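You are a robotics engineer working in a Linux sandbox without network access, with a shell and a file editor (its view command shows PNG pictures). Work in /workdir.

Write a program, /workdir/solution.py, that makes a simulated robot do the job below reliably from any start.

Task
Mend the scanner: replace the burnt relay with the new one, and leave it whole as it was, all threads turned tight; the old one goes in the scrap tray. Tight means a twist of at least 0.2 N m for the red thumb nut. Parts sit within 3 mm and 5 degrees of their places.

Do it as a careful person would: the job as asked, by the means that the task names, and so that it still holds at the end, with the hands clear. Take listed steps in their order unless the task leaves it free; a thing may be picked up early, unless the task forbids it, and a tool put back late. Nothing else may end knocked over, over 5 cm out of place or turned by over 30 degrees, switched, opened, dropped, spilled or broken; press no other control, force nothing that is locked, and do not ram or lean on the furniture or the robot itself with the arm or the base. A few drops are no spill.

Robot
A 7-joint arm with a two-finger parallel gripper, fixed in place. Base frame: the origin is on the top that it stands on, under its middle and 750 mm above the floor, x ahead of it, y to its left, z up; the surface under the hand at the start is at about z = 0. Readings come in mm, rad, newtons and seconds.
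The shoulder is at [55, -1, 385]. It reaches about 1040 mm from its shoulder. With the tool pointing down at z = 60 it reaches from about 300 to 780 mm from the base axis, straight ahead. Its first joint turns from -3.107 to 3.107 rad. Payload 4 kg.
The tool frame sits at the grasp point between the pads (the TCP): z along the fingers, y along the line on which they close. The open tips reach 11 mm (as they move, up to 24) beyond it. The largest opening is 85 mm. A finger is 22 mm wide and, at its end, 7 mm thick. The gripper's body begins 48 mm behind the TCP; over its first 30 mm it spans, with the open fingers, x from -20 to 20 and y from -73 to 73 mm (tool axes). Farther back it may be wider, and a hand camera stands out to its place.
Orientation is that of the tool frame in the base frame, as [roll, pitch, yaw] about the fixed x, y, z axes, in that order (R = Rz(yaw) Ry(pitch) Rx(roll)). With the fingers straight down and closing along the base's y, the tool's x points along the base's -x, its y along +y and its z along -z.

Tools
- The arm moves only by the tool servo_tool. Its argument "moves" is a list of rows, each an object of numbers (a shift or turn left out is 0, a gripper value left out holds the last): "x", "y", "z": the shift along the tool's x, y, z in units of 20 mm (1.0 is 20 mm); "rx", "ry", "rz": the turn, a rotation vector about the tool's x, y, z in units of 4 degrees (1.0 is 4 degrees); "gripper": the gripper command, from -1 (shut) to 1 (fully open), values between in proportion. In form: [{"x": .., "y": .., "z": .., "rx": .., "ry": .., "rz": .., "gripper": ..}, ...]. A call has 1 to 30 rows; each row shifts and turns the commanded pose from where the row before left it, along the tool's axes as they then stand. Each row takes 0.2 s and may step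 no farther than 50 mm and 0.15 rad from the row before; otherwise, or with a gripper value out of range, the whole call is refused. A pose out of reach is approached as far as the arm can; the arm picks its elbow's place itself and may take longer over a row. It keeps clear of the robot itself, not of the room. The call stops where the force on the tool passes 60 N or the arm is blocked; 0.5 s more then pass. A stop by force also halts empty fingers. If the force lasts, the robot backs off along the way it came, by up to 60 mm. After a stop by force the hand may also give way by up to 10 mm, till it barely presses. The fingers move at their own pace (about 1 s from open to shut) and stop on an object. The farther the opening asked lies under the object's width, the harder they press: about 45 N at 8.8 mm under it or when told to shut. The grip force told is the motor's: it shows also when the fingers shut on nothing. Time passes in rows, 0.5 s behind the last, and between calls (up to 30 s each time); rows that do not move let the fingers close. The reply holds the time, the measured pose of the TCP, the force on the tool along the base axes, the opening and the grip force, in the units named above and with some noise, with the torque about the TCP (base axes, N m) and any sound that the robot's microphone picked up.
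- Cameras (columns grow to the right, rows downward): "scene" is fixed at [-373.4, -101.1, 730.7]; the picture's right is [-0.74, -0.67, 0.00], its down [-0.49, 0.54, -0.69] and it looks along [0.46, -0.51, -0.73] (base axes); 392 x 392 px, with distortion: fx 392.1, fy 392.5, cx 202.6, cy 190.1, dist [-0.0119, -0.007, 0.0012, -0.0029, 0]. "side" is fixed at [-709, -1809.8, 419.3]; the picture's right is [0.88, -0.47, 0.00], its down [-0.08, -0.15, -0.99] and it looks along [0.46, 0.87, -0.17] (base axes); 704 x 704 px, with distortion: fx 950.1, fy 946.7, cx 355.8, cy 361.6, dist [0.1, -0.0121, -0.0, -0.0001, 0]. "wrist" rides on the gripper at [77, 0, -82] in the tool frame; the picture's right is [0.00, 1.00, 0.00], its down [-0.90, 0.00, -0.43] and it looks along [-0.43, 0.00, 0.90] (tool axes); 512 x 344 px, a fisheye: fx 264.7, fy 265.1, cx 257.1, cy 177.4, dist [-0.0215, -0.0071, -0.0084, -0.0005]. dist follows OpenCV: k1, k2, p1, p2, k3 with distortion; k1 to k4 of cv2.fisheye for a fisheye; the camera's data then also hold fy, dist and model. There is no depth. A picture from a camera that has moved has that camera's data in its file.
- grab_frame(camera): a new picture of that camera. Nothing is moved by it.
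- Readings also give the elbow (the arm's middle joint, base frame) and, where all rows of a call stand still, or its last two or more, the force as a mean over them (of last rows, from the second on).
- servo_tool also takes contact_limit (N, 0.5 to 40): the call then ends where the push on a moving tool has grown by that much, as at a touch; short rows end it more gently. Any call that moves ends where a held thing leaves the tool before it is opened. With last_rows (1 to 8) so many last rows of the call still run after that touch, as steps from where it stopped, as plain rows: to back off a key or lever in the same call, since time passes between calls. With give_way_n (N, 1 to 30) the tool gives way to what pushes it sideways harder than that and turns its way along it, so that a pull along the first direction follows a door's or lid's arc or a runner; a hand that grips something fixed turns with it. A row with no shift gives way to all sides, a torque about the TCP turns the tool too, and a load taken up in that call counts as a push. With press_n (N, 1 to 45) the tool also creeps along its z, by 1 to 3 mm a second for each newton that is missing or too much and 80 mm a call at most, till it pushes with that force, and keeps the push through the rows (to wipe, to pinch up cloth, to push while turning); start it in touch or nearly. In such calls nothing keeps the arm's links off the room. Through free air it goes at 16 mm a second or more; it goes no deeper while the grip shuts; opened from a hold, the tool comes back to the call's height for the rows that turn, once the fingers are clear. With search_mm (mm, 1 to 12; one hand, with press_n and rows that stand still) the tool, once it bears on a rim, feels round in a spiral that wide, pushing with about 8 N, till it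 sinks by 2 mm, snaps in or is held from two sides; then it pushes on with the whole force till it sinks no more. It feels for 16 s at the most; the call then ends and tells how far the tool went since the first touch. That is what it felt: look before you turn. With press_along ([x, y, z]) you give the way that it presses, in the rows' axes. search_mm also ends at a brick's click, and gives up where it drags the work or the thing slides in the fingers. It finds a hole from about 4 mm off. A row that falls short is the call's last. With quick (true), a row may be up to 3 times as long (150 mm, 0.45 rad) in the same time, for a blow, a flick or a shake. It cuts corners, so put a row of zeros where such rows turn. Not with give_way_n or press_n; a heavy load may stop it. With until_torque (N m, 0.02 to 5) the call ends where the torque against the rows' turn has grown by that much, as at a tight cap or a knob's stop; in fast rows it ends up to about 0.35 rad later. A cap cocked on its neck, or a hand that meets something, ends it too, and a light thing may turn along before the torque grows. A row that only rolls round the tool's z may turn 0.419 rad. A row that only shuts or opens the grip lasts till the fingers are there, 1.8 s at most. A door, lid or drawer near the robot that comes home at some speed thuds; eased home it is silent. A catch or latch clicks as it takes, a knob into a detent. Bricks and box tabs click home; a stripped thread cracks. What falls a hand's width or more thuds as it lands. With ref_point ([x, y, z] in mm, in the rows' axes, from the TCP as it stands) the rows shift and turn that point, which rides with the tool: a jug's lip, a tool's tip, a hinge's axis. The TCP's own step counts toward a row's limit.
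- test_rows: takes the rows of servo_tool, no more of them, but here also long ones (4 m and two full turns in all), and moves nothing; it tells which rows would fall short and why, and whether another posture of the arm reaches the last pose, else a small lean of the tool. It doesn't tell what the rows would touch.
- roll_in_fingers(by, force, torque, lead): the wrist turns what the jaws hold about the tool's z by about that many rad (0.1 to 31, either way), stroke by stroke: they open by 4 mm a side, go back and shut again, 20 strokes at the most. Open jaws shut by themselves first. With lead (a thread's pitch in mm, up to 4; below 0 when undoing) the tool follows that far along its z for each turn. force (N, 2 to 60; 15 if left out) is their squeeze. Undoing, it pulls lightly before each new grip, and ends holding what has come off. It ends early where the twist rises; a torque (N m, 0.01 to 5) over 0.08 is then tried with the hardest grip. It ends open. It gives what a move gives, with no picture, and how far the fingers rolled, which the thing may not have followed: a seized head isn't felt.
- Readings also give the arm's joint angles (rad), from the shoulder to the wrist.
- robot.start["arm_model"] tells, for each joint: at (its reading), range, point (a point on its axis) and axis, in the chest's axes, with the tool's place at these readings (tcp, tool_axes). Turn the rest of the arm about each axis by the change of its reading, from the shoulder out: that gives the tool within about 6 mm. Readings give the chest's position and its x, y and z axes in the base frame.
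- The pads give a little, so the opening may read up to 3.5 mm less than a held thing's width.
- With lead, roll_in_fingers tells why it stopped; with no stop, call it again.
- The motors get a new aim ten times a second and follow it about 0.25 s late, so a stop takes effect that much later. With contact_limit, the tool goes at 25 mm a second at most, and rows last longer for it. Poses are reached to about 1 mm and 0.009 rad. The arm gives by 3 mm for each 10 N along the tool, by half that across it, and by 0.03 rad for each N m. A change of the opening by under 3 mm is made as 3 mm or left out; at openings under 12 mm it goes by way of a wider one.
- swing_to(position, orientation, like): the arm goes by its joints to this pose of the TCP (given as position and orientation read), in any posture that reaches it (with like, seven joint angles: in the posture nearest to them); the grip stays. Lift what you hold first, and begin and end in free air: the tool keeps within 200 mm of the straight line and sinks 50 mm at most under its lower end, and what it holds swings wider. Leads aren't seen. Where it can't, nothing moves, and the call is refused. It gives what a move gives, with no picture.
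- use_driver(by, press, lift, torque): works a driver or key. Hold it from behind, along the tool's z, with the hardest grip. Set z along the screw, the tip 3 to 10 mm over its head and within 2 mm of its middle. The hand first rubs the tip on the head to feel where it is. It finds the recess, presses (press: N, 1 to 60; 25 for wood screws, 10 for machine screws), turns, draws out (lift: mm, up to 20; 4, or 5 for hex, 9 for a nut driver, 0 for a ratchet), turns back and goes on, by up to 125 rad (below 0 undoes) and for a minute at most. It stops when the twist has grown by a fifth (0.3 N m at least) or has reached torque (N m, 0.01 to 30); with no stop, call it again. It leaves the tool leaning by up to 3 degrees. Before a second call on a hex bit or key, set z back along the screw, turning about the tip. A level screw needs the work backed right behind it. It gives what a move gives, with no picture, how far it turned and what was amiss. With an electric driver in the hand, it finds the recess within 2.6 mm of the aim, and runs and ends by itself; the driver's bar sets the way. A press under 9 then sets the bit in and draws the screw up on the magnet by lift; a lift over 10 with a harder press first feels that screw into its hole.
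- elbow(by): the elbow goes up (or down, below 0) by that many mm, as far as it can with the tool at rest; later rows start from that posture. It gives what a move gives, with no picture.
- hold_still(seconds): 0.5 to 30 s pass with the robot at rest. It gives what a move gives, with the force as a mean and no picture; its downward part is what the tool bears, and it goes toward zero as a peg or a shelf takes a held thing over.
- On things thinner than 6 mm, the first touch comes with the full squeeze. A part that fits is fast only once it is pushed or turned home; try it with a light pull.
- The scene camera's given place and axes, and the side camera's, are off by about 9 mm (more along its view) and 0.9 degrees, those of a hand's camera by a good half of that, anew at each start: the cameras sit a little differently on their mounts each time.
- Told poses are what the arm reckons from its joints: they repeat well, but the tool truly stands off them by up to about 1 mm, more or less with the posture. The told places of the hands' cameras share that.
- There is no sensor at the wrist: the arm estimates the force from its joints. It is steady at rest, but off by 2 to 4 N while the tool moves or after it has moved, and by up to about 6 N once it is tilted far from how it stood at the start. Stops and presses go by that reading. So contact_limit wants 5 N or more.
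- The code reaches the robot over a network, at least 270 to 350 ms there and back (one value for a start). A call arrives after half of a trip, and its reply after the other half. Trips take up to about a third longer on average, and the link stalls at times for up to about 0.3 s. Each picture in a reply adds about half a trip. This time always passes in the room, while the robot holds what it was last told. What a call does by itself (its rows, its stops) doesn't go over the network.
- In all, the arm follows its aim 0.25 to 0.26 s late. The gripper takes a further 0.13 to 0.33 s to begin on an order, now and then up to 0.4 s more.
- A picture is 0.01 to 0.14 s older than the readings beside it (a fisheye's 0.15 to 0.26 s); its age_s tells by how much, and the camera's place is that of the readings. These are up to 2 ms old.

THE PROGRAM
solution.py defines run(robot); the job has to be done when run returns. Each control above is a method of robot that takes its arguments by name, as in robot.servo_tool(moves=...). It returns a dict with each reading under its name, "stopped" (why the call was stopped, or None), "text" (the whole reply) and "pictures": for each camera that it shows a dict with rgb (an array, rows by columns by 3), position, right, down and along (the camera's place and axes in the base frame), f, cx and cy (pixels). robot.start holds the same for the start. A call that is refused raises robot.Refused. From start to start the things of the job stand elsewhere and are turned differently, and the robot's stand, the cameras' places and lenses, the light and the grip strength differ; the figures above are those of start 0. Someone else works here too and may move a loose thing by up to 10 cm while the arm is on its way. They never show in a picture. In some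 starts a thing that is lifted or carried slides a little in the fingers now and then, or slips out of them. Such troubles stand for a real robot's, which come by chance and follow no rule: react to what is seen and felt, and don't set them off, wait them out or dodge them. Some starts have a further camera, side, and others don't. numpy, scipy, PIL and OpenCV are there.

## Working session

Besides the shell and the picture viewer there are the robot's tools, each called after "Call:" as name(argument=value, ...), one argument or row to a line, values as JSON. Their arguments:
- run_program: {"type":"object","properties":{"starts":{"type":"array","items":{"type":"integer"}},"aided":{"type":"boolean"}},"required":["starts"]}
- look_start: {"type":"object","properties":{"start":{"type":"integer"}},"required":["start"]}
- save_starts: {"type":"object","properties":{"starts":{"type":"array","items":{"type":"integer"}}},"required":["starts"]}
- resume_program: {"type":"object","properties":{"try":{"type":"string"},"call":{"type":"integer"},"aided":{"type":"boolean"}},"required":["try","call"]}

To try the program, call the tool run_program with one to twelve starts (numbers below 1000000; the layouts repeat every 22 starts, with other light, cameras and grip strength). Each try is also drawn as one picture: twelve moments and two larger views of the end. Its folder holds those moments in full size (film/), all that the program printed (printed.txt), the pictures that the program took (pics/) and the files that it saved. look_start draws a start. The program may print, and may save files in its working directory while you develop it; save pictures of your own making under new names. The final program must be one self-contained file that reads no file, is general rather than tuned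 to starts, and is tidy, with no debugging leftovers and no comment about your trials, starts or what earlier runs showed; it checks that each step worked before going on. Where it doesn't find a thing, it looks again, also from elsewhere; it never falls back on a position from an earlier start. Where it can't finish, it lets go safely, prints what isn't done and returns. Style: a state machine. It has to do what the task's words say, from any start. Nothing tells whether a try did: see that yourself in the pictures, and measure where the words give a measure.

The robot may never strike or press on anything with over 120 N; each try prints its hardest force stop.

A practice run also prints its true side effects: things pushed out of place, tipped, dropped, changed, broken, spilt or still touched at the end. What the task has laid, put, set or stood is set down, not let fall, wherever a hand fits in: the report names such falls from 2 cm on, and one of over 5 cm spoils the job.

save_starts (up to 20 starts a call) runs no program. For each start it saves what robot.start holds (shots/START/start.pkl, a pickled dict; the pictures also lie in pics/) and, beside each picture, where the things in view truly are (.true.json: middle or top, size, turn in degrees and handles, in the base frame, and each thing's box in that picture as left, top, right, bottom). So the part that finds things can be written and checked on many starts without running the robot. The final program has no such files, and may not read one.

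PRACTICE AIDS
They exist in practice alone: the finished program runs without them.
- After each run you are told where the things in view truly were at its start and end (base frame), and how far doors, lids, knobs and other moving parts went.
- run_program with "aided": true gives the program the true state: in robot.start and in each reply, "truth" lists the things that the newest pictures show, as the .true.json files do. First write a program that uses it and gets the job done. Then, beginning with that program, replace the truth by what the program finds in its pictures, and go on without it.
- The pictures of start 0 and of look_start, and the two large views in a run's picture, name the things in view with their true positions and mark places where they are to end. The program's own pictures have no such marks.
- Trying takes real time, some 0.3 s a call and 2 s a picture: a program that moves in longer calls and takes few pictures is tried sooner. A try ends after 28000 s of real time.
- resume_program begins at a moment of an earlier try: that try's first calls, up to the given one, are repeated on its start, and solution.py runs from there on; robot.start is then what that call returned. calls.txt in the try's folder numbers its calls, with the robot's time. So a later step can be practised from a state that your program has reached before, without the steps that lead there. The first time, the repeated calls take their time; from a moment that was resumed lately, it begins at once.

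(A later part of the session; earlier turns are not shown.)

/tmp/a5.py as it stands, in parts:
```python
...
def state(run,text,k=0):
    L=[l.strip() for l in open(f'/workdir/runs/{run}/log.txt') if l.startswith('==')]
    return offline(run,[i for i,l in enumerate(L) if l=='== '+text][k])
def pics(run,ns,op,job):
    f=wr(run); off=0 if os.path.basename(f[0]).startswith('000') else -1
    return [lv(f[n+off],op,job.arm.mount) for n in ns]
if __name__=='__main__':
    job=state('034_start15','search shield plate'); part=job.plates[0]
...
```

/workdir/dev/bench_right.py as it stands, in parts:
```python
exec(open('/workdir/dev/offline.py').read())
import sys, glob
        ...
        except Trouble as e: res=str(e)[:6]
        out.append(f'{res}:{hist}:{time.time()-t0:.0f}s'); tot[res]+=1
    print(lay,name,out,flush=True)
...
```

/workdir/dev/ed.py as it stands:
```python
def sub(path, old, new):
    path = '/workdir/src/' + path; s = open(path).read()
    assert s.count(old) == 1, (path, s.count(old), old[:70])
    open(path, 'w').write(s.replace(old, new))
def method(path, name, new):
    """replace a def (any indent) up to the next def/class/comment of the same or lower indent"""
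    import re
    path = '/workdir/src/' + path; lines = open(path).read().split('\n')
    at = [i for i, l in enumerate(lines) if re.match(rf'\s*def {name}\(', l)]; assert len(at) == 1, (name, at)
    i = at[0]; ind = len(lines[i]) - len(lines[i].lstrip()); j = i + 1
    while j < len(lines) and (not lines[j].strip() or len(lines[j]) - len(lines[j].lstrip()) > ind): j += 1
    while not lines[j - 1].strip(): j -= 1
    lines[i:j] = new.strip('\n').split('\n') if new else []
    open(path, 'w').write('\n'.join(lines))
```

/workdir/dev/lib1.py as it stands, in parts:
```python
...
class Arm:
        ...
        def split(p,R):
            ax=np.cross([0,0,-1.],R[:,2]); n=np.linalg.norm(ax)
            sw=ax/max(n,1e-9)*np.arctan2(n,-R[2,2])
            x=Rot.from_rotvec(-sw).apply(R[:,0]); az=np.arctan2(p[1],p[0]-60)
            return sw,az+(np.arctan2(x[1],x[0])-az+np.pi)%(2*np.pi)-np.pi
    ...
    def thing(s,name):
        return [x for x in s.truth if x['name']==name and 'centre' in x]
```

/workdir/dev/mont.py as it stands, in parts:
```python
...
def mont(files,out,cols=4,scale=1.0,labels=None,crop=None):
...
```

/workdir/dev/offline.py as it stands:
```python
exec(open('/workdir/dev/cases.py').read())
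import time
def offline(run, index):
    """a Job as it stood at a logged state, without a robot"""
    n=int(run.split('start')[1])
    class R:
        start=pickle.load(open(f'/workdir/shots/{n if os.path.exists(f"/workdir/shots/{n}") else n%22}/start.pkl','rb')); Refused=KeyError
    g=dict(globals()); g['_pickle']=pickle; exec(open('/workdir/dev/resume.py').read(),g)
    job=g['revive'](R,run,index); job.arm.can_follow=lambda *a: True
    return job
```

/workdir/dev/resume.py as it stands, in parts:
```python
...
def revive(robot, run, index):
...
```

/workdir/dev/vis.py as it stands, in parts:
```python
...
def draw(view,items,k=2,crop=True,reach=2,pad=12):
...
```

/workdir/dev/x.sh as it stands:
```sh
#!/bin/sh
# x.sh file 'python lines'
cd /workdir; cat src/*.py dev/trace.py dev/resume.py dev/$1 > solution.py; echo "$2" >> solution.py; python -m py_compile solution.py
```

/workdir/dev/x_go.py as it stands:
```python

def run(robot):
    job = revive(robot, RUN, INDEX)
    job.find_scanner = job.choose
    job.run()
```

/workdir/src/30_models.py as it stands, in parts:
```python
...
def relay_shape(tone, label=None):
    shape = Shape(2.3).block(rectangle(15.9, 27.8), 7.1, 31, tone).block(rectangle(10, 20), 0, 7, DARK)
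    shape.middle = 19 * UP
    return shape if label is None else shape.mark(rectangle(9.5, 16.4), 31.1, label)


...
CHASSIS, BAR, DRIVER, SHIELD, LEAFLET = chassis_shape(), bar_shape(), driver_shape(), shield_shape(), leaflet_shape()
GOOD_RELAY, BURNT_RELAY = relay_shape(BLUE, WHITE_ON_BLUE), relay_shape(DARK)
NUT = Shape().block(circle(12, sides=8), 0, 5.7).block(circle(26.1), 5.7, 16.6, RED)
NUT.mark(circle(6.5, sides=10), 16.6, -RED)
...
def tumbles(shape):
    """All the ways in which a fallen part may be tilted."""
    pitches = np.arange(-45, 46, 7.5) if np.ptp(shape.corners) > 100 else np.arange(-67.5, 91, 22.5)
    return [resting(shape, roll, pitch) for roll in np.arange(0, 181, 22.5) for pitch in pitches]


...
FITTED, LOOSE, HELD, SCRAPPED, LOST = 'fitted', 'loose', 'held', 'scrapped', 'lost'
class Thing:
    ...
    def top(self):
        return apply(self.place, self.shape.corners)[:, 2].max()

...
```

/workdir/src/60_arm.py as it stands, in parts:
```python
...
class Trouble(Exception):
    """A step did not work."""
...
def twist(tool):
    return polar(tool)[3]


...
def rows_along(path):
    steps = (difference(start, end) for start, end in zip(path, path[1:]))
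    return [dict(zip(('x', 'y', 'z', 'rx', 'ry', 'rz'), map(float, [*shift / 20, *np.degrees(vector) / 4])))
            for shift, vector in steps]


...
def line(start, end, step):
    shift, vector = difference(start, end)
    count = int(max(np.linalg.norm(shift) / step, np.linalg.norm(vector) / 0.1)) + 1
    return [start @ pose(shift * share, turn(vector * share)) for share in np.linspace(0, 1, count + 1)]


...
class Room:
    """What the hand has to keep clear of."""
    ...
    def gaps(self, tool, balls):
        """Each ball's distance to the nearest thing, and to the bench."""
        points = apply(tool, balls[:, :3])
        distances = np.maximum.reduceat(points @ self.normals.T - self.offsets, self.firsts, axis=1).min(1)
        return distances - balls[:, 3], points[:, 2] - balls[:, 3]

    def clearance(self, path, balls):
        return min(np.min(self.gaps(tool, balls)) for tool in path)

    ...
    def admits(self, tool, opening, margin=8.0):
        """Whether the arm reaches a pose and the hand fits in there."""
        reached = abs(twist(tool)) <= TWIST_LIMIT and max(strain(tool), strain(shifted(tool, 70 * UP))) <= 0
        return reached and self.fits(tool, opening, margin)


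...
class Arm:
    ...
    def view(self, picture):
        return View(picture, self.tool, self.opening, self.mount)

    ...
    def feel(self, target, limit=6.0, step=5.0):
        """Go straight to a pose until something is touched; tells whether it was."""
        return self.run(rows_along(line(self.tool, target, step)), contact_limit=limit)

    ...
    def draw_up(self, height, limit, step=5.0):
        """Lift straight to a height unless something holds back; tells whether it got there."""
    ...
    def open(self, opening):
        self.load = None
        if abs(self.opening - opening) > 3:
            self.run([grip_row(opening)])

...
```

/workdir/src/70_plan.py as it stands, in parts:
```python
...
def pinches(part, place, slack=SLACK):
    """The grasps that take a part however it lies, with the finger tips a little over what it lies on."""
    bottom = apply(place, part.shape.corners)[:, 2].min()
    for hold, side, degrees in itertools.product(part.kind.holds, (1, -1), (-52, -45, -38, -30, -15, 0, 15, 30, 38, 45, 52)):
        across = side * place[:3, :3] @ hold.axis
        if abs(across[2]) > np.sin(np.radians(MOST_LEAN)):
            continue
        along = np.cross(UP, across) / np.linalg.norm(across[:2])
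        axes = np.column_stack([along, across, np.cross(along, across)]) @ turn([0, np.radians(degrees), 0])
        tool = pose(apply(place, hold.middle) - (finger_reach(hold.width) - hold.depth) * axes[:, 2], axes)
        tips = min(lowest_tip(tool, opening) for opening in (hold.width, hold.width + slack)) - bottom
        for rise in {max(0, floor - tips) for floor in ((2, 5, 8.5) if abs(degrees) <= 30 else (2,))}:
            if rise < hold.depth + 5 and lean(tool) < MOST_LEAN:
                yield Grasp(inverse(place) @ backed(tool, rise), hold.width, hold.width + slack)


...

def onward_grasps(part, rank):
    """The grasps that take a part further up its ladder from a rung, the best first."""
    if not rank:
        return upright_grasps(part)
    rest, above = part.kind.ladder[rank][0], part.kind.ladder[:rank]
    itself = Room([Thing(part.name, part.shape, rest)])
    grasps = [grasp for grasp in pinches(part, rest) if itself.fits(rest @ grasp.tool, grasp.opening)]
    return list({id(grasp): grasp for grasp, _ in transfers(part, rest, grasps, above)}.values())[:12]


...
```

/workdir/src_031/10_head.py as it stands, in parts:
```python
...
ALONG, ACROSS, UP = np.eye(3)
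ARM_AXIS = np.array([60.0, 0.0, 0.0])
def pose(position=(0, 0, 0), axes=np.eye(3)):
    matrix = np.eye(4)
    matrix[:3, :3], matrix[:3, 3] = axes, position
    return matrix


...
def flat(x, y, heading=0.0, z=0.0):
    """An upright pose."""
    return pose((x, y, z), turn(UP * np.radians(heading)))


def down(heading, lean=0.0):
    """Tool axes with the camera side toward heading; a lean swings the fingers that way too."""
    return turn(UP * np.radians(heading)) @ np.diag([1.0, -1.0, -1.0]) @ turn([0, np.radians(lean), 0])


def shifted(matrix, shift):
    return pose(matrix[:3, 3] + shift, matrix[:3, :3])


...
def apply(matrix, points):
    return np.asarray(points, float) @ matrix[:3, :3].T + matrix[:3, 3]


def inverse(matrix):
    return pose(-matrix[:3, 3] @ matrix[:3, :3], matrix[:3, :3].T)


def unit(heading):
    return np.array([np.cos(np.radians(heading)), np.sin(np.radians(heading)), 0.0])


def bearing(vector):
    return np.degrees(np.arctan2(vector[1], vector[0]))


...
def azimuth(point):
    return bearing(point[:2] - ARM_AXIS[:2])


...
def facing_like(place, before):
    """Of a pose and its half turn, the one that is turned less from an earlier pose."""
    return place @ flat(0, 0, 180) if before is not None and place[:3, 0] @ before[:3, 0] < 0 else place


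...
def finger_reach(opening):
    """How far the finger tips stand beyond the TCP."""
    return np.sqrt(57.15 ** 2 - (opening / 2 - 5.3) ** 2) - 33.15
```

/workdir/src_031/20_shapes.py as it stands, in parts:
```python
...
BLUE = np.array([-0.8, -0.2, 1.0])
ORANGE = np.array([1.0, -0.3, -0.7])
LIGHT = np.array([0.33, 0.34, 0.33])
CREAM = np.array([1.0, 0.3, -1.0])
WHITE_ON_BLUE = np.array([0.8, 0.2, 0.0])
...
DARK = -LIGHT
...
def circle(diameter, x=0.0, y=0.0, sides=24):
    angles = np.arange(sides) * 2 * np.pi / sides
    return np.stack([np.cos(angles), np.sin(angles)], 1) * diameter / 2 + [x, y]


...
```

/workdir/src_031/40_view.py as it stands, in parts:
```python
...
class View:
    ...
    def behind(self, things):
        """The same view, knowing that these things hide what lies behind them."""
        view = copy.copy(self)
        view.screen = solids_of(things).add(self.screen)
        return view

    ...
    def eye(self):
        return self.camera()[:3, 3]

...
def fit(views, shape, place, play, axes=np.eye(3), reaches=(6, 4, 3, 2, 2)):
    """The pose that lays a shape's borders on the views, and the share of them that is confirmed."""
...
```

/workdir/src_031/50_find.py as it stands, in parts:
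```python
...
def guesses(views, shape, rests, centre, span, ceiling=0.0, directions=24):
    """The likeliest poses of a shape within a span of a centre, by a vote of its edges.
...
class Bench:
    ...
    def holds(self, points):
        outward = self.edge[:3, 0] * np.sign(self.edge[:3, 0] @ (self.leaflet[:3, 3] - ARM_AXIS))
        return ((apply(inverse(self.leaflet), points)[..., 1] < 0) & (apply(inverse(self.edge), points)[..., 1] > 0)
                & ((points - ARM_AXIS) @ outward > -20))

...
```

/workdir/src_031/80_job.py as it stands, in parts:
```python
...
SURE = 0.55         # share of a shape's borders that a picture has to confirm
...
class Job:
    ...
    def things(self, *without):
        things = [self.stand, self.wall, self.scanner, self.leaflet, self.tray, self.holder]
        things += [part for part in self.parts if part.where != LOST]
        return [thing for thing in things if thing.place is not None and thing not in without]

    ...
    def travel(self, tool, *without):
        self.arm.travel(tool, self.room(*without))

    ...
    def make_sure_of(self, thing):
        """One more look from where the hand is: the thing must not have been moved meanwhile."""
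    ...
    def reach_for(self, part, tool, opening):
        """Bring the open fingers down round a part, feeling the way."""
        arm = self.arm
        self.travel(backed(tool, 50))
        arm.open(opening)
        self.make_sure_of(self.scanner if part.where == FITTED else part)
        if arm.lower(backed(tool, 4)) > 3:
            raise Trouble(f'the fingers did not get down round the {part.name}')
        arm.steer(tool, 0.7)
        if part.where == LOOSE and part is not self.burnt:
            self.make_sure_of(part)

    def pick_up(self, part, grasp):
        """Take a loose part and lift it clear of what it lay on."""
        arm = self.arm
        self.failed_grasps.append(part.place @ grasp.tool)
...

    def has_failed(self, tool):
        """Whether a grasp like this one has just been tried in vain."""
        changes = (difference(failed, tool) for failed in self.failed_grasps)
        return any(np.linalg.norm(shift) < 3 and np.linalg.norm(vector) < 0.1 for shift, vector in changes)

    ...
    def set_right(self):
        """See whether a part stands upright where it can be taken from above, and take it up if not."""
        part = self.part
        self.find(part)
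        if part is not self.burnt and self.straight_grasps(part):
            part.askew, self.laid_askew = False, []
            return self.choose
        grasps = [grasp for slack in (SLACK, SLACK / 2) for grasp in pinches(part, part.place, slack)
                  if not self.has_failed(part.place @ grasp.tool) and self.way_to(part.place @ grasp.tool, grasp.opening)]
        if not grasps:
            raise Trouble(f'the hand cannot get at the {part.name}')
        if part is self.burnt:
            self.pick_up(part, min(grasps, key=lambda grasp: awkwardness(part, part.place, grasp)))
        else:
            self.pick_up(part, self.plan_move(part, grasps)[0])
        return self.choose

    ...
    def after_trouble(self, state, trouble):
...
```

View /tmp/m.png

```text
read_image /tmp/m.png failed: ret.returncode=1, ret.stderr=b'convert: the picture is 8192x2752 pixels; each side may be at most 4096\n'
```

```bash
cd /workdir; cat > /tmp/e3.py <<'E'
exec(open('/workdir/dev/ed.py').read())
sub('20_shapes.py', "LIGHT = np.array", "BROWN = np.array([0.8, -1.0, -0.1])\nLIGHT = np.array")
sub('30_models.py', "GOOD_RELAY, BURNT_RELAY = relay_shape(BLUE, WHITE_ON_BLUE), relay_shape(DARK)\n",
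 "GOOD_RELAY = relay_shape(BLUE, WHITE_ON_BLUE)\nBURNT_RELAY, BURNT_ON_GREEN = relay_shape(DARK), relay_shape(BROWN)\n")
method('80_job.py','spot','''
    def could_lie(self, thing, others):
        """A test of a thing's pose: before the leaflet, and not inside anything else."""
        room = Room(others)

        def allowed(place):
            if thing is self.leaflet:
                return apply(inverse(place), self.scanner.middle)[1] < -50
            before_leaflet = -apply(inverse(self.leaflet.place), apply(place, thing.shape.middle))[1]
            core = room.gaps(place, np.append(thing.shape.middle, 0)[None])[0][0]
            return 0 < before_leaflet < 450 and core > 1 and room.clearance([place], thing.shape.balls) > -6

        return allowed

    def spot(self, thing, views, centre, span, close=False):
        """Look for a thing in some views; tells whether it was found."""
        small = [part for part in self.nuts + [self.new] if part.where == LOOSE]
        others = self.things(thing, *(small if thing in self.plates else []))
        views, allowed = [view.behind(others) for view in views], self.could_lie(thing, others)
        rests, play = (tumbles(thing.shape), (10, 10, 112)) if close and thing.askew else (thing.rests, ())
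        found = {shape: locate(views, shape, rests, centre, span, allowed, *play, hunch=thing.place)
                 for shape in ((BURNT_RELAY, BURNT_ON_GREEN) if thing is self.burnt else (thing.shape,))}
        thing.shape = max(found, key=lambda shape: found[shape][1])
        place, quality = found[thing.shape]
        if quality < (SURE if close else SURE - 0.1):
            return False
        if thing.shape is NUT:
            place = place @ flat(0, 0, bearing(place[2]) + 90)
        elif thing is not self.leaflet:
            place = facing_like(place, thing.place)
        thing.place = place
        if thing.askew and thing.bottom < 3.5:
            thing.place = shifted(place, -UP * thing.bottom)
        return True
''')
E
python /tmp/e3.py; ./build.sh
cat > dev/bench_lost.py <<'E'
exec(open('/workdir/dev/offline.py').read())
import sys
half=int(sys.argv[1]); only=sys.argv[2] if len(sys.argv)>2 else ''
cases=[]
for r in sorted(glob.glob('/workdir/runs/0[23][0-9]_start*/log.txt')):
    run=r.split('/')[-2]
    if run[:3]<'028' or run[:3]=='033': continue
    T=open(r).read().split('\n'); idx=-1; prev=''
    for i,l in enumerate(T):
        if l.startswith('=='):
            idx+=1
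            if l.startswith('== search') and l!=prev and only in l:
                ps=[];pts=[]
                for m in T[i+1:i+40]:
                    if m.startswith('    pic'): ps.append((int(m.split()[1]),float(m.split('op')[-1])))
                    if 'locate' in m: cases.append((run,idx,l[10:],ps,m)); break
            prev=l
for c,(run,idx,name,ps,was) in enumerate(cases):
    if c%2!=half or len(ps)!=4: continue
    job=offline(run,idx); part=next(p for p in job.parts if p.name==name); part.where=LOST; part.askew=True
    f=wr(run); off=0 if os.path.basename(f[0]).startswith('000') else -1
    V=[lv(f[n+off],op,job.arm.mount) for n,op in ps]
    centre=np.mean([(v.told@TOOL_IN_CAM)[:3,3] for v in V],0); part.place=None
    qs=[]; l0=locate
    def locate(*a,**k):
        r=l0(*a,**k); qs.append(round(r[1],2)); return r
    t0=time.time(); ok=job.spot(part,V,centre,130,True); locate=l0
    print(run,name,ok,qs,np.round(vec(part.place)) if ok else '','| was',re.sub(r'\s+',' ',was[was.index(' q'):]),f'{time.time()-t0:.0f}s',flush=True)
E
(timeout 2400 python dev/bench_lost.py 0 > /tmp/bl0.txt 2>&1 &) ; timeout 2400 python dev/bench_lost.py 1 > /tmp/bl1.txt 2>&1; sleep 30; sort /tmp/bl0.txt /tmp/bl1.txt
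```

```text
2008 solution.py
Still running in the background as job /tmp/bash_jobs.1000/4b914ddd1299 (pid 25063).
```

```bash
cd /workdir; cat /tmp/bash_jobs.1000/4b914ddd1299/rc 2>/dev/null; pgrep -fa bench_lost; sort /tmp/bl0.txt /tmp/bl1.txt | cut -c1-200
```

```text
0
028_start15 driver board True [np.float64(0.75)] [260. 298.  72.  -0.   0. -48.] | was  q0.76 at [260.3 297.67 71.82 -0.05 0.12 -47.71] 70s
030_start102 hold-down bar True [np.float64(0.93)] [312. 125.   0.   0.   0. 163.] | was  q0.93 at [311.74 124.96 1.65 0.07 0.01 163.38] 49s
030_start102 new relay True [np.float64(0.78)] [342. 317.  32.   1. -46.  45.] | was  q0.77 at [342.1 316.95 31.55 0.81 -45.73 45.34] 34s
030_start102 new relay True [np.float64(0.86)] [ 343.  317.   25.    0.    7. -134.] | was  q0.86 at [ 342.76 317.29 25.28 0.43 6.77 -133.99] 33s
031_start113 first thumb nut True [np.float64(0.94)] [495. -88.   0.  -0.   0.  14.] | was  q0.94 at [495.51 -87.7 0.75 0.11 -0.38 -88.54] 28s
031_start113 new relay True [np.float64(0.85)] [ 537. -240.    8.  -56.   88.   -7.] | was  q0.85 at [ 537.42 -240.13 9.1 -55.41 88.46 -6.46] 33s
032_start1 new relay True [np.float64(0.9)] [187. 493.   8. 138.  89.  93.] | was  q0.90 at [186.62 493.44 9.05 139.75 89.52 95.17] 43s
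032_start10 hold-down bar True [np.float64(0.92)] [341.  82.  56.  -1.  -0.  69.] | was  q0.92 at [ 340.58 81.93 55.82 1.27 0.02 -110.64] 41s
032_start11 first thumb nut True [np.float64(0.84)] [ 582.  190.    8.  -59.   -0. -172.] | was  q0.85 at [582.03 189.91 8.34 42.93 46.08 -29.7 ] 43s
032_start11 second thumb nut True [np.float64(0.88)] [ 589.  140.    0.   -0.    0. -175.] | was  q0.89 at [588.65 140.26 0.64 0.61 0.21 16.54] 34s
032_start11 second thumb nut True [np.float64(0.93)] [ 446.   90.  101.   -1.    0. -139.] | was  q0.93 at [445.72 90.31 101.04 0.69 -0.94 81.32] 34s
032_start13 driver board True [np.float64(0.78)] [ 450. -137.   72.    0.    0.  151.] | was  q0.78 at [ 450.12 -136.94 71.55 -0.25 -0.01 -29.24] 64s
032_start13 driver board True [np.float64(0.91)] [ 272. -244.    0.    0.   -0.  -47.] | was  q0.91 at [ 272.08 -243.58 1.19 0.07 -0.02 -47.47] 58s
032_start14 driver board True [np.float64(0.85)] [ 445.  311.   22. -171.    0.   46.] | was  q0.85 at [ 444.75 311.17 21.61 -171.37 0.37 46.14] 61s
032_start5 first thumb nut True [np.float64(0.94)] [ 511.  -26.   17. -178.    0. -137.] | was  q0.93 at [511.42 -26. 18.35 179.9 1.57 144.45] 36s
032_start8 burnt relay True [np.float64(0.67), np.float64(0.4)] [ 627.  -27.   13.  112.  -87. -144.] | was  q0.67 at [ 627.04 -26.95 13.14 111.67 -86.7 -144.47] 72s
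032_start8 new relay True [np.float64(0.79)] [325. -94.  36.  90.  -0. 162.] | was  q0.78 at [324.39 -94.22 35.85 89.57 0.49 161.29] 45s
034_start12 burnt relay True [np.float64(0.76), np.float64(0.41)] [548. 420.   4.   0.   0. 171.] | was  q0.76 at [548.2 420.17 4.45 -0.25 -0.05 -8.81] 57s
034_start12 driver board True [np.float64(0.92)] [ 366.  316.    0.   -0.   -0. -133.] | was  q0.92 at [ 365.75 316.36 1.17 -0.23 -0.04 -133.37] 48s
034_start12 shield plate True [np.float64(0.87)] [ 418.  147.   91.   -0.   -0. -109.] | was  q0.87 at [ 417.87 147.32 91.1 -0.22 -0.03 -108.5 ] 48s
034_start15 first thumb nut True [np.float64(0.94)] [319. 232. 101.  -1.   0. -68.] | was  q0.94 at [318.83 232.28 101.24 -0.72 -0.04 -73.22] 29s
034_start15 second thumb nut False [np.float64(0.0)]  | was  q0.91 at [339.2 351.94 0.67 -1.36 0.32 -73.57] 28s
034_start15 shield plate False [np.float64(0.49)]  | was  q0.49 at [ 380.86 383.52 29.8 -140.69 6.69 -50.72] 49s
034_start16 new relay True [np.float64(0.9)] [295. 529.   0.   0.  -0. -38.] | was  q0.89 at [294.53 528.92 0.65 -0.14 0.08 141.54] 35s
034_start16 shield plate True [np.float64(0.89)] [268. 391.   9.  18.  -0. -92.] | was  q0.89 at [268.06 390.52 9.03 18.11 -0.08 -92.5 ] 45s
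034_start17 first thumb nut True [np.float64(0.93)] [ -66. -443.    0.   -2.    0.   62.] | was  q0.92 at [ -65.66 -442.79 0.07 -1.7 -0.92 32.72] 27s
034_start17 hold-down bar True [np.float64(0.95)] [ 108. -539.    0.   -0.   -0.   15.] | was  q0.95 at [ 108.45 -539.46 1.09 0.16 0.24 -165.05] 39s
034_start2 burnt relay False [np.float64(0.42), np.float64(0.48)]  | was  q0.41 at [460.05 294.25 22.28 -0.16 24.75 123.84] 73s
034_start2 first thumb nut True [np.float64(0.93)] [ 572.  275.    0.   -1.    0. -175.] | was  q0.93 at [ 572.3 274.78 -0.22 -0.88 0.45 -157.33] 22s
034_start21 first thumb nut True [np.float64(0.87)] [582.  98.  13. -90.  -0. 105.] | was  q0.95 at [ 586.52 150.31 23.36 -173.96 -2.8 -162.61] 38s
034_start21 hold-down bar True [np.float64(0.94)] [ 266.  184.    0.    2.    0. -165.] | was  q0.94 at [ 265.55 183.92 1.37 2.05 0.01 -164.76] 47s
034_start21 new relay True [np.float64(0.87)] [620. -52.   8. -15. -89. -64.] | was  q0.87 at [619.53 -51.82 10.61 -15.36 -88.76 -64.21] 45s
034_start3 new relay True [np.float64(0.85)] [ 518. -146.   31.  180.    0.   93.] | was  q0.85 at [ 518.39 -146. 32.32 179.86 0.25 93.1 ] 35s
034_start3 new relay True [np.float64(0.87)] [ 529. -169.    8.   69.   89.  -68.] | was  q0.87 at [ 529.33 -168.7 8.94 66.51 89.2 -70.07] 45s
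034_start6 driver board True [np.float64(0.68)] [385. 194.  72.   1.  -0. -80.] | was  q0.68 at [385.33 193.64 71.57 0.7 -0.3 -80.31] 43s
034_start6 new relay True [np.float64(0.82)] [552. 152.   8. -46. -88.  -3.] | was  q0.82 at [ 552.16 151.97 8.24 49.72 88.09 -179.19] 29s
034_start6 second thumb nut True [np.float64(0.92)] [580. 231.   0.  -1.   0.   5.] | was  q0.92 at [580.26 231.54 0.09 0.27 0.36 37.53] 25s
034_start7 hold-down bar True [np.float64(0.93)] [360. 196.   0.   1.   0. 166.] | was  q0.93 at [360.38 195.6 1.83 -0.59 -0.06 -14.42] 36s
034_start7 new relay True [np.float64(0.87)] [529. 188.   8. -73. -87.  27.] | was  q0.87 at [529.42 188. 9.33 -72.82 -87.31 27.81] 33s
034_start9 new relay True [np.float64(0.77)] [ 475.  326.   31. -179.    1. -161.] | was  q0.77 at [475.01 325.55 31.9 179.49 -1.43 18.95] 33s
034_start9 new relay True [np.float64(0.84)] [432. 415.  14.  88.  -1. 143.] | was  q0.84 at [431.86 415.24 14.47 88.06 -0.67 143.27] 31s
034_start9 new relay True [np.float64(0.84)] [463. 331.  31. 179.   2.  -3.] | was  q0.84 at [ 462.58 330.98 31.97 -179.46 -1.53 176.6 ] 29s
```

```bash
cd /workdir; cat > /tmp/a6.py <<'E'
exec(open('/tmp/a5.py').read().split("if __name__")[0])
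import sys
run,name=sys.argv[1],sys.argv[2]
T=open(f'/workdir/runs/{run}/log.txt').read().split('\n'); i=T.index('== search '+name)
job=state(run,'search '+name); part=next(p for p in job.parts if p.name==name); part.where=LOST; part.askew=True
ps=[];n=0; hunch=None
for m in T[i+1:]:
    if m.startswith('    pic'): ps.append((int(m.split()[1]),float(m.split('op')[-1])))
    if 'locate' in m:
        n+=1
        if n>int(sys.argv[3]): break
        V=pics(run,[p for p,_ in ps],ps[0][1],job); close=len(ps)==4; ps=[]
        if n==1: continue
        centre=np.mean([(v.told@TOOL_IN_CAM)[:3,3] for v in V],0) if close else ARM_AXIS+unit(azimuth(job.scanner.middle))*500
        part.place=hunch; qs=[]; l0=locate
        def locate(*a,**k):
            r=l0(*a,**k); qs.append((round(float(r[1]),2),np.round(vec(r[0])) if r[0] is not None else None)); return r
        ok=job.spot(part,V,centre,130 if close else 400,close); locate=l0
        hunch=part.place
        print(n,'close' if close else 'over',np.round(centre),ok,qs,flush=True)
E
(python /tmp/a6.py 034_start15 'shield plate' 5 > /tmp/o1.txt 2>&1 &); timeout 560 python /tmp/a6.py 034_start2 'burnt relay' 9; cat /tmp/o1.txt
```

```text
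2 over [435. 331.   0.] True [(0.52, array([524., 230.,   8., 151.,  90.,   0.])), (0.53, array([245., 204.,   0.,   0.,   0.,  48.]))]
3 close [508. 221. 170.] False [(0.42, array([ 385.,  292.,   25.,  -24.,  -63., -134.])), (0.48, array([ 402.,  300.,   17.,    1.,  -38., -147.]))]
4 close [394. 294. 170.] True [(0.0, array([395., 231.,  -3.,  46.,   9., -56.])), (0.77, array([ 438.,  359.,   22.,    1.,    2., -146.]))]
5 over [435. 331.   0.] True [(0.69, array([437., 359.,  22.,  -1.,  -2.,  33.])), (0.82, array([438., 359.,  22.,  -1.,  -2.,  32.]))]
6 close [414. 172. 170.] True [(0.45, array([461., 294.,  22.,   2., -31., -58.])), (0.78, array([436., 359.,  22.,   1.,   1.,  34.]))]
7 close [468. 344. 170.] True [(0.6, array([437., 359.,  22.,   0.,  -1.,  33.])), (0.75, array([ 437.,  359.,   22.,    1.,   -0., -147.]))]
8 over [435. 331.   0.] True [(0.61, array([484., 141.,  31., 180.,   0., -60.])), (0.71, array([ 438.,  357.,   22.,    1.,   -0., -154.]))]
9 close [484. 141. 169.] True [(0.36, array([475., 205.,  25.,  96., -12., -66.])), (0.76, array([438., 360.,  22.,  -1.,  -2.,  33.]))]
2 over [339. 415.   0.] True [(0.61, array([383., 389.,   0.,   0.,   0., -49.]))]
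3 close [383. 389. 170.] False [(0.53, array([380., 381.,  34., 132.,  -7., 129.]))]
4 close [260. 297. 170.] False [(0.47, array([ 380.,  384.,   30., -141.,    7.,  -51.]))]
5 over [339. 415.   0.] True [(0.49, array([387., 390.,   0.,   0.,   0., -52.]))]/workdir/src/80_job.py:119: UserWarning: Gimbal lock detected. Setting third angle to zero since it is not possible to uniquely determine all angles.
  found = {shape: locate(views, shape, rests, centre, span, allowed, *play, hunch=thing.place)
```

```bash
cd /workdir; cat > /tmp/a7.py <<'E'
exec(open('/tmp/a5.py').read().split("if __name__")[0])
run='034_start15'
job=state(run,'search shield plate'); part=job.plates[0]; part.where=LOST; part.askew=True
small=[p for p in job.nuts+[job.new] if p.where==LOOSE]; others=job.things(part,*small)
V=[v.behind(others) for v in pics(run,[45,46,47,48],25.9,job)]
allowed=job.could_lie(part,others)
true=pose((383.45,388.94,3.98),Rotation.from_euler('xyz',[9.04,-7.08,129.3],degrees=True).as_matrix())
for h in (true,flat(383,389,-49)):
    p,q=fit(V,SHIELD,h,[10,10,10,10,10,10],reaches=(8,6,4,3,2,2)); print(vec(p),q,allowed(p))
G=guesses(V,SHIELD,tumbles(SHIELD),np.array([383,389,0]),130,112)
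for i,g in enumerate(G[:70]):
    d=np.linalg.norm(apply(g,SHIELD.middle)-apply(true,SHIELD.middle))
    if i<12 or g[2,2]>0.8 and d<30: print(i,np.round(vec(g)),round(d),allowed(g))
print(len(G),[ (i,np.round(vec(g))) for i,g in enumerate(G) if g[2,2]>0.8 and np.linalg.norm(apply(g,SHIELD.middle)-apply(true,SHIELD.middle))<20][:3])
mont([draw(v,[(SHIELD,true)],k=2,crop=False) for v in V],'/tmp/m.png',2,0.7)
E
python /tmp/a7.py
```

```text
[383.46 388.88   5.07   8.71  -7.33 129.29] 0.8866993883904953 False
[383.47 388.88   5.06  -8.69   7.33 -50.71] 0.8867953267838471 False
0 [316. 355.  43. 112.  -0. 132.] 73 True
1 [387. 389.  20. 180.   0. 132.] 4 True
2 [378. 384.  35. 135.  -7. 128.] 15 True
3 [378. 384.  31. 135.   0. 132.] 10 True
4 [304. 367.  40. 112.  -7. 128.] 79 True
5 [382. 390.  23. 180.   7. 128.] 2 True
6 [386. 394.  23. 180.  -7. -48.] 4 True
7 [372. 379.  43. 112.  -0. 132.] 27 True
8 [420. 485.  31. 135.   0.  92.] 105 True
9 [420. 506.  35. 135.   8.  92.] 124 True
10 [369. 383.  40. 113.  -7. 132.] 25 True
11 [304. 368.  40. 112.   8. 128.] 79 True
57 [383. 389.   8.   0.   0. -52.] 5 True
3200 [(57, array([383., 389.,   8.,   0.,   0., -52.])), (135, array([384., 387.,  11.,  22.,   0., 132.])), (158, array([382., 390.,  13.,   0.,   7., -52.]))]
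```

View /tmp/m.png

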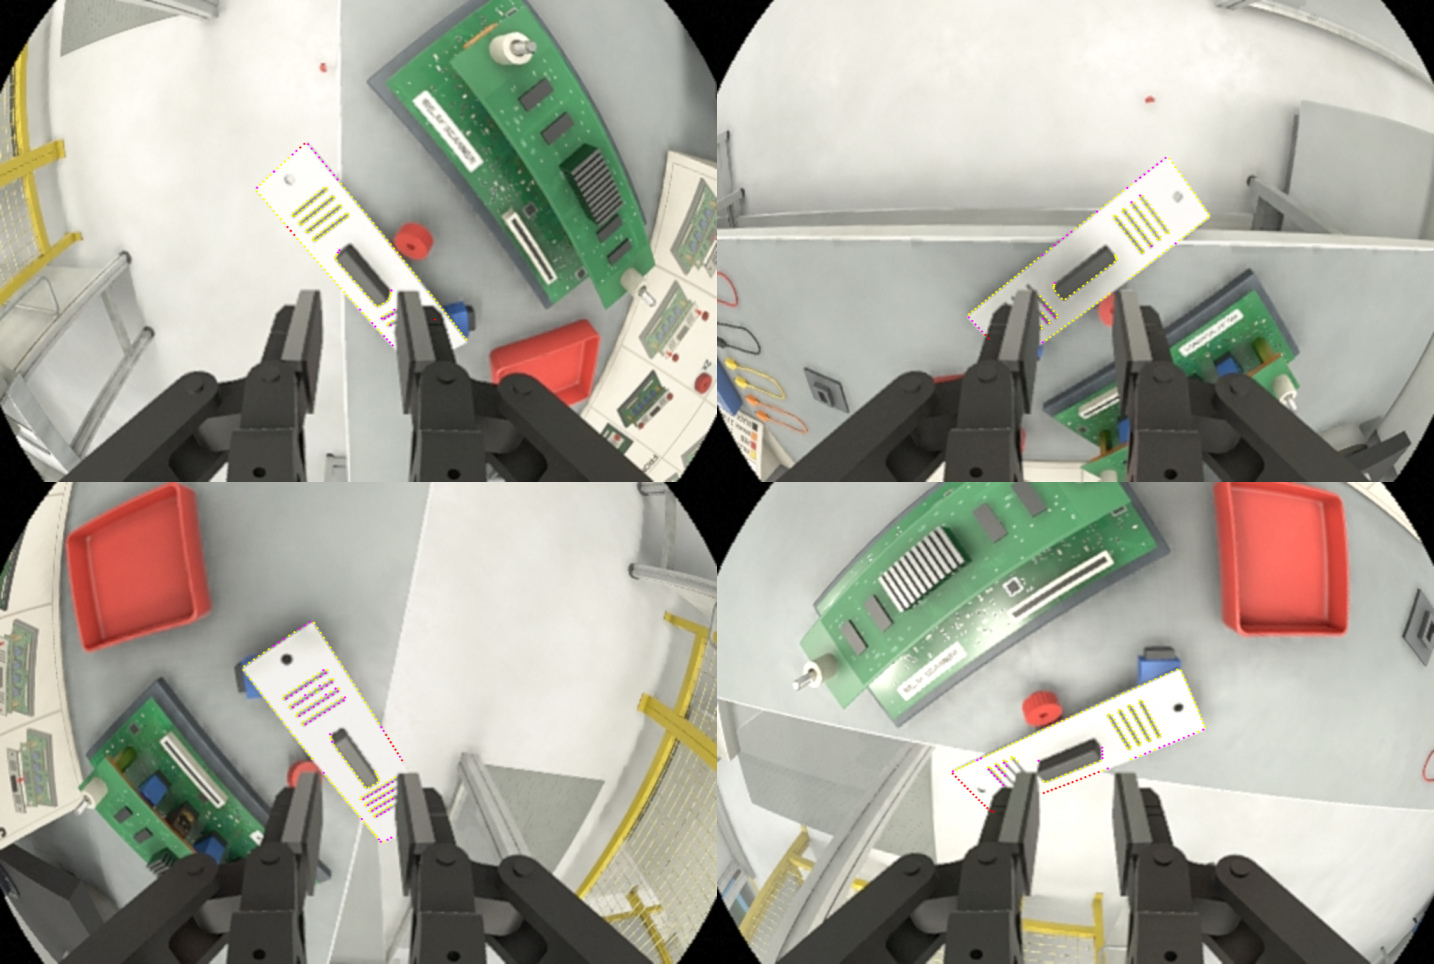

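```bash
cd /workdir; cat > /tmp/e4.py <<'E'
exec(open('/workdir/dev/ed.py').read())
method('80_job.py','could_lie','''
    def could_lie(self, thing, others):
        """A test of a thing's pose: before the leaflet and inside nothing else; a plate may hang over the edge."""
        room, overhang = Room(others), 30 if thing in self.plates else 6

        def allowed(place):
            if thing is self.leaflet:
                return apply(inverse(place), self.scanner.middle)[1] < -50
            before_leaflet = -apply(inverse(self.leaflet.place), apply(place, thing.shape.middle))[1]
            to_things, to_bench = room.gaps(place, thing.shape.balls)
            core = room.clearance([place], np.append(thing.shape.middle, 0)[None])
            return 0 < before_leaflet < 450 and core > 1 and to_things.min() > -6 and to_bench.min() > -overhang

        return allowed
''')
sub('80_job.py', "if thing.askew and thing.bottom < 3.5:", "if thing.askew and -6 < thing.bottom < 3.5:")
sub('70_plan.py', "    bottom = apply(place, part.shape.corners)[:, 2].min()\n", "    bottom = max(apply(place, part.shape.corners)[:, 2].min(), 0)\n")
sub('70_plan.py', "def onward_grasps(", '''def drags(bench, part, room):
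    """Poses of the shut hand on a part, each with a shift after which the fingers get round it, the best first."""
    grasps, found = list(pinches(part, part.place)), []
    tools = [pose(part.middle + UP * finger_reach(0), down(heading)) for heading in range(0, 360, 15)]
    tools = sorted((tool for tool in tools if room.admits(tool, 0)), key=lambda tool: abs(twist(tool)))

    def gap(shift):
        return room.gaps(shifted(part.place, shift + 3 * UP), part.shape.balls)[0].min()

    for distance, heading in itertools.product((20, 35, 55), range(0, 360, 30)):
        shift = distance * unit(heading)
        free = min(gap(shift * share) for share in (0.2, 0.5, 1)) > min(gap(0), 0) - 1
        if free and bench.holds(part.middle + shift + circle(50, sides=8) @ np.eye(3)[:2]).all():
            count = sum(room.admits(shifted(part.place, shift * 0.8) @ grasp.tool, grasp.opening) for grasp in grasps)
            tool = next((tool for tool in tools if room.admits(shifted(tool, shift), 0)), None)
            if count and tool is not None:
                found.append((distance / np.sqrt(count), tool, shift))
    return [(tool, shift) for _, tool, shift in sorted(found, key=lambda drag: drag[0])]


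def onward_grasps(''')
sub('80_job.py', """        if not grasps:
            raise Trouble(f'the hand cannot get at the {part.name}')
""", """        if not grasps:
            self.drag_out(part)
            raise Trouble(f'the fingers could not get round the {part.name} where it lay')
""")
sub('80_job.py', "    def has_failed(self, tool):", '''    def drag_out(self, part):
        """Draw a part into the open, if there is a way, with the shut finger tips on its top."""
        arm = self.arm
        for tool, shift in drags(self.bench, part, self.room(part))[:1]:
            self.travel(shifted(tool, 45 * UP))
            arm.open(0)
            if arm.feel(tool, 5, 3):
                arm.run(rows_along(line(arm.tool, shifted(arm.tool, shift), 3)), press_n=7)
            arm.draw_up(arm.height + 30, 15)
        self.failed_grasps.clear()

    def has_failed(self, tool):''')
E
python /tmp/e4.py; python dev/at.py 034_start7 | tr '|' '\n' | grep -A1 'search hold';  python dev/at.py 034_start16 | tr '|' '\n' | grep -A1 'search shield'; dev/x.sh x_go.py "RUN, INDEX = '034_start7', 15"
cat > /tmp/a8.py <<'E'
exec(open('/tmp/a5.py').read().split("if __name__")[0])
for run,name in (('034_start7','hold-down bar'),('034_start16','shield plate')):
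    job=state(run,'set_right '+name,1); part=next(p for p in job.parts if p.name==name)
    t0=time.time(); D=drags(job.bench,part,job.room(part)); print(len(D),time.time()-t0,vec(part.place),vec(job.scanner.place))
    for t,s in D[:3]: print(vec(t),s)
E
python /tmp/a8.py
```

```text
 17:222 search hold-down bar 
 18:233 set_right hold-down bar 
 12:187 search shield plate 
 13:198 set_right shield plate 
14 3.4822967052459717 [360.42 195.77   0.4   -0.99  -0.12 -14.47] [354.46 115.58   0.     0.     0.   -14.21]
[360.44 195.91  32.35 180.     0.    30.  ] [17.32 10.    0.  ]
[360.44 195.91  32.35 180.     0.    30.  ] [10.   17.32  0.  ]
[360.44 195.91  32.35 180.     0.    30.  ] [-10.    17.32   0.  ]
9 0.980781078338623 [268.11 390.51   8.97  18.38  -0.08 -92.5 ] [152.45 361.65   0.     0.     0.   -86.89]
[265.04 390.66  41.98 180.     0.    60.  ] [35.  0.  0.]
[265.04 390.66  41.98 180.     0.    60.  ] [20.  0.  0.]
[265.04 390.66  41.98 180.     0.    60.  ] [30.31 17.5   0.  ]
```

```bash
cd /workdir; cat > /tmp/e5.py <<'E'
exec(open('/workdir/dev/ed.py').read())
sub('80_job.py', """            arm.open(0)
            if arm.feel(tool, 5, 3):
                arm.run(rows_along(line(arm.tool, shifted(arm.tool, shift), 3)), press_n=7)
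""", """            self.make_sure_of(part)
            arm.open(0)
            arm.feel(tool, 5, 3)
            arm.run([{}] * 4 + rows_along(line(arm.tool, shifted(arm.tool, shift), 3)), press_n=7)
""")
E
python /tmp/e5.py
cat > dev/x_go.py <<'E'

def run(robot):
    job = revive(robot, RUN, INDEX)
    for part in job.parts:
        if part.name in ASKEW: part.askew = True
    state = job.choose
    while state:
        if STOP and state.__name__ == STOP: break
        try:
            state = state()
        except (Trouble, ValueError, robot.Refused) as trouble:
            state = job.after_trouble(state, trouble)
E
dev/x.sh x_go.py "RUN, INDEX, ASKEW, STOP = '034_start7', 18, ['hold-down bar'], 'tell_burnt'"
```

```text
(no output)
```

Call:
resume_program(
  try="034_start7",
  call=233,
  aided=true,
)

```text
start 7: the program ran to its end; ended at 1139 s after 107 calls; force stops 0; side effects: none; picture: runs/035_start7/film.png
truly, at the start (base frame, mm): relay scanner middle [355.0, 116.0, 54.0], turned -14.0 degrees; orange hold-down bar middle [355.0, 116.0, 63.0], turned -14.0 degrees; driver board middle [355.0, 116.0, 81.0], turned -14.0 degrees; shield plate middle [355.0, 116.0, 101.0], turned -14.0 degrees; blue relay middle [302.0, 129.0, 39.0], turned -14.0 degrees; blue relay middle [337.0, 120.0, 39.0], turned -14.0 degrees; new relay middle [619.0, 343.0, 8.0], turned -106.0 degrees; blue relay middle [407.0, 102.0, 39.0], turned -14.0 degrees; red thumb nut middle [270.0, 137.0, 103.0], turned -14.0 degrees; red thumb nut middle [440.0, 94.0, 103.0], turned -14.0 degrees; burnt relay middle [372.0, 111.0, 39.0], turned -14.0 degrees; scrap tray top [433.0, 322.0, 4.0], turned 47.0 degrees; scrap tray middle [433.0, 322.0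, 15.0], turned 47.0 degrees; relay holder middle [566.0, 408.0, 8.0], turned 26.0 degrees; scanner leaflet middle [254.0, 430.0, 133.0], turned 46.0 degrees
truly, at the end (base frame, mm): relay scanner middle [355.0, 115.0, 54.0], turned -14.0 degrees; orange hold-down bar middle [361.0, 196.0, 8.0], turned -15.0 degrees; driver board middle [532.0, 188.0, 10.0], turned 90.0 degrees; shield plate middle [332.0, 4.0, 10.0], turned -15.0 degrees; blue relay middle [302.0, 129.0, 39.0], turned -14.0 degrees; blue relay middle [337.0, 120.0, 39.0], turned -14.0 degrees; new relay middle [493.0, 36.0, 16.0], turned -31.0 degrees; blue relay middle [407.0, 102.0, 39.0], turned -14.0 degrees; red thumb nut middle [333.0, 293.0, 8.0], turned 47.0 degrees; red thumb nut middle [357.0, -85.0, 8.0], turned 4.0 degrees; burnt relay middle [372.0, 111.0, 39.0], turned -14.0 degrees; scrap tray top [433.0, 322.0, 4.0], turned 47.0 degrees; scrap tray middle [433.0, 322.0, 15.0], turned 47.0 degrees; scanner leaflet middle [254.0, 430.0, 133.0], turned 46.0 degrees; relay holder middle [566.0, 408.0, 8.0], turned 26.0 degrees
set_right: the fingers could not get round the hold-down bar where it lay
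set_right: the fingers could not get round the hold-down bar where it lay
set_right: the fingers could not get round the hold-down bar where it lay
set_right: the fingers could not get round the hold-down bar where it lay
set_right: the fingers could not get round the hold-down bar where it lay
set_right: the fingers could not get round the hold-down bar where it lay
Not finished: the new relay is not in the scanner; the shield plate is not in the scanner; the driver board is not in the scanner; the hold-down bar is not in the scanner; the first thumb nut is not in the scanner; the second thumb nut is not in the scanner; the burnt relay is not in the scrap tray.
```

```bash
cd /workdir; r=$(ls -d runs/*_start7 | tail -1); echo $r; grep -v 'pic \|look_from' $r/log.txt | cut -c1-260 | head -40; dev/x.sh x_go.py "RUN, INDEX, ASKEW, STOP = '034_start16', 13, ['shield plate'], 'lift_off'"
```

```text
runs/035_start7
  677 revive [296.1 235.2 169.6] tw135 ln0.3 F[1.0, 1.4, -0.3] Tz0.28 op36.1 g0.1 q3=-0.19 q6=0.47  taken
== set_right hold-down bar
    locate BAR spot<look_closely<find q0.94 at [360.37 195.65   1.59   2.1    0.12 165.54]
  733 drag_out<set_right [361.  196.1  77.2] tw-3 ln0.6 F[-0.1, -0.6, 0.3] Tz0.06 op36.1 g0.0 q3=-0.06 q6=0.25 eg285 
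    fit BAR make_sure_of<drag_out<set_right q0.93 d[ 0.07 -0.25 -0.01 -0.    0.   -0.02] at [360.37 195.39   0.61  -2.1   -0.12 -14.48]
  736 open<drag_out<set_right [361.2 196.1  77.6] tw-3 ln0.5 F[0.0, -0.5, 0.3] Tz0.05 op0.0 g36.8 q3=-0.06 q6=0.25 eg286 
  740 feel<drag_out<set_right [360.8 196.6  34.1] tw-3 ln0.1 F[0.1, 0.6, 1.5] Tz0.11 op0.0 g36.0 q3=-0.02 q6=0.12 eg247 stopped in row 16: TOUCH row's line, as far along as the tool got
  743 drag_out<set_right [377.4 205.9  34. ] tw-3 ln0.2 F[-2.9, -2.1, 6.6] Tz0.1 op0.0 g36.1 q3=-0.04 q6=0.18 eg245 
  745 feel<draw_up<drag_out [378.3 206.8  61.5] tw-3 ln0.3 F[0.7, 1.0, -0.6] Tz-0.07 op0.0 g37.0 q3=-0.04 q6=0.24 eg270 
!! set_right: the fingers could not get round the hold-down bar where it lay
  747 open<back_off [378.4 206.7  61.2] tw-3 ln0.4 F[0.7, 1.0, -0.6] Tz-0.07 op36.1 g0.0 q3=-0.04 q6=0.24 eg270 
  751 feel<draw_up<back_off [377.5 206.5 149.4] tw-3 ln0.4 F[0.0, 0.0, -1.8] Tz0.02 op36.1 g0.0 q3=-0.10 q6=0.49 eg281 
== set_right hold-down bar
    locate BAR spot<look_closely<find q0.92 at [360.33 195.5    1.41  -2.64  -0.17 -14.51]
  809 drag_out<set_right [360.5 196.1  77.3] tw-3 ln0.2 F[-0.4, 0.8, 0.5] Tz-0.06 op36.1 g0.1 q3=0.25 q6=0.29 eg228 
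    fit BAR make_sure_of<drag_out<set_right q0.95 d[-0.33  0.03  0.    0.   -0.01  0.11] at [360.02 195.61   0.8   -2.64  -0.17 -14.4 ]
  812 open<drag_out<set_right [360.5 196.2  77.7] tw-3 ln0.3 F[-0.4, 0.8, 0.5] Tz-0.06 op0.0 g36.8 q3=0.25 q6=0.29 eg229 
  816 feel<drag_out<set_right [361.3 195.9  33.8] tw-3 ln0.3 F[-0.7, 0.3, 1.5] Tz0.25 op0.0 g37.3 q3=0.12 q6=0.15 eg246 stopped in row 15: TOUCH row's line, as far along as the tool got
  819 drag_out<set_right [374.6 205.5  33.9] tw-3 ln0.6 F[-7.0, -0.9, 8.8] Tz-0.05 op0.0 g36.8 q3=0.19 q6=0.24 eg243 
  821 feel<draw_up<drag_out [377.7 206.2  61.3] tw-3 ln0.1 F[-0.2, 0.0, -0.5] Tz-0.03 op0.0 g36.7 q3=0.25 q6=0.30 eg229 
!! set_right: the fingers could not get round the hold-down bar where it lay
  823 open<back_off [378.  206.5  61.4] tw-3 ln0.1 F[-0.1, 0.0, -0.5] Tz-0.04 op36.1 g0.1 q3=0.25 q6=0.30 eg229 
  827 feel<draw_up<back_off [378.2 206.2 150. ] tw-3 ln0.1 F[0.7, 0.5, 0.1] Tz-0.12 op36.1 g0.0 q3=0.45 q6=0.55 eg192 
== set_right hold-down bar
    locate BAR spot<look_closely<find q0.92 at [360.36 195.58   1.64   2.83   0.22 165.51]
  888 drag_out<set_right [360.6 196.1  77.7] tw-3 ln0.1 F[0.0, 1.0, 1.2] Tz0.09 op36.1 g0.1 q3=0.35 q6=0.33 eg208 
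    fit BAR make_sure_of<drag_out<set_right q0.96 d[-0.07  0.24  0.01  0.   -0.    0.04] at [360.35 195.83   0.93  -2.83  -0.22 -14.45]
  890 open<drag_out<set_right [360.6 196.1  78. ] tw-3 ln0.0 F[0.1, 1.0, 1.1] Tz0.09 op0.0 g36.5 q3=0.34 q6=0.33 eg208 
  895 feel<drag_out<set_right [360.8 195.8  33.8] tw-3 ln0.0 F[-0.2, 0.3, 1.2] Tz0.21 op0.0 g35.7 q3=0.18 q6=0.18 eg246 stopped in row 16: TOUCH row's line, as far along as the tool got
  898 drag_out<set_right [375.8 206.   33.7] tw-3 ln0.3 F[-4.3, -2.1, 6.8] Tz0.12 op0.0 g35.9 q3=0.25 q6=0.26 eg230 
  900 feel<draw_up<drag_out [378.3 206.6  61.3] tw-3 ln0.3 F[0.5, 0.5, -0.5] Tz-0.02 op0.0 g37.3 q3=0.33 q6=0.35 eg212 
!! set_right: the fingers could not get round the hold-down bar where it lay
  902 open<back_off [378.4 206.5  61.4] tw-3 ln0.3 F[0.5, 0.6, -0.6] Tz-0.02 op36.1 g0.1 q3=0.33 q6=0.35 eg212 
  906 feel<draw_up<back_off [378.5 206.7 150.1] tw-3 ln0.2 F[0.5, 0.3, -1.2] Tz-0.12 op36.1 g0.1 q3=0.56 q6=0.60 eg172 
== set_right hold-down bar
    locate BAR spot<look_closely<find q0.92 at [360.55 195.74   1.35  -1.59  -0.19 -14.49]
  966 drag_out<set_right [359.8 195.4  77. ] tw-3 ln0.3 F[-0.4, -0.8, 0.5] Tz0.11 op36.1 g0.1 q3=0.14 q6=0.26 eg250 
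    fit BAR make_sure_of<drag_out<set_right q0.95 d[-0.12 -0.11 -0.    0.   -0.    0.09] at [360.4  195.67   0.63  -1.59  -0.19 -14.4 ]
  969 open<drag_out<set_right [359.9 195.5  77.4] tw-3 ln0.2 F[-0.3, -0.8, 0.3] Tz0.1 op0.0 g36.8 q3=0.14 q6=0.26 eg250 
  973 feel<drag_out<set_right [361.6 196.4  34. ] tw-3 ln0.3 F[1.8, 0.2, 1.5] Tz0.14 op0.0 g36.6 q3=0.07 q6=0.13 eg247 stopped in row 15: TOUCH row's line, as far along as the tool got
```

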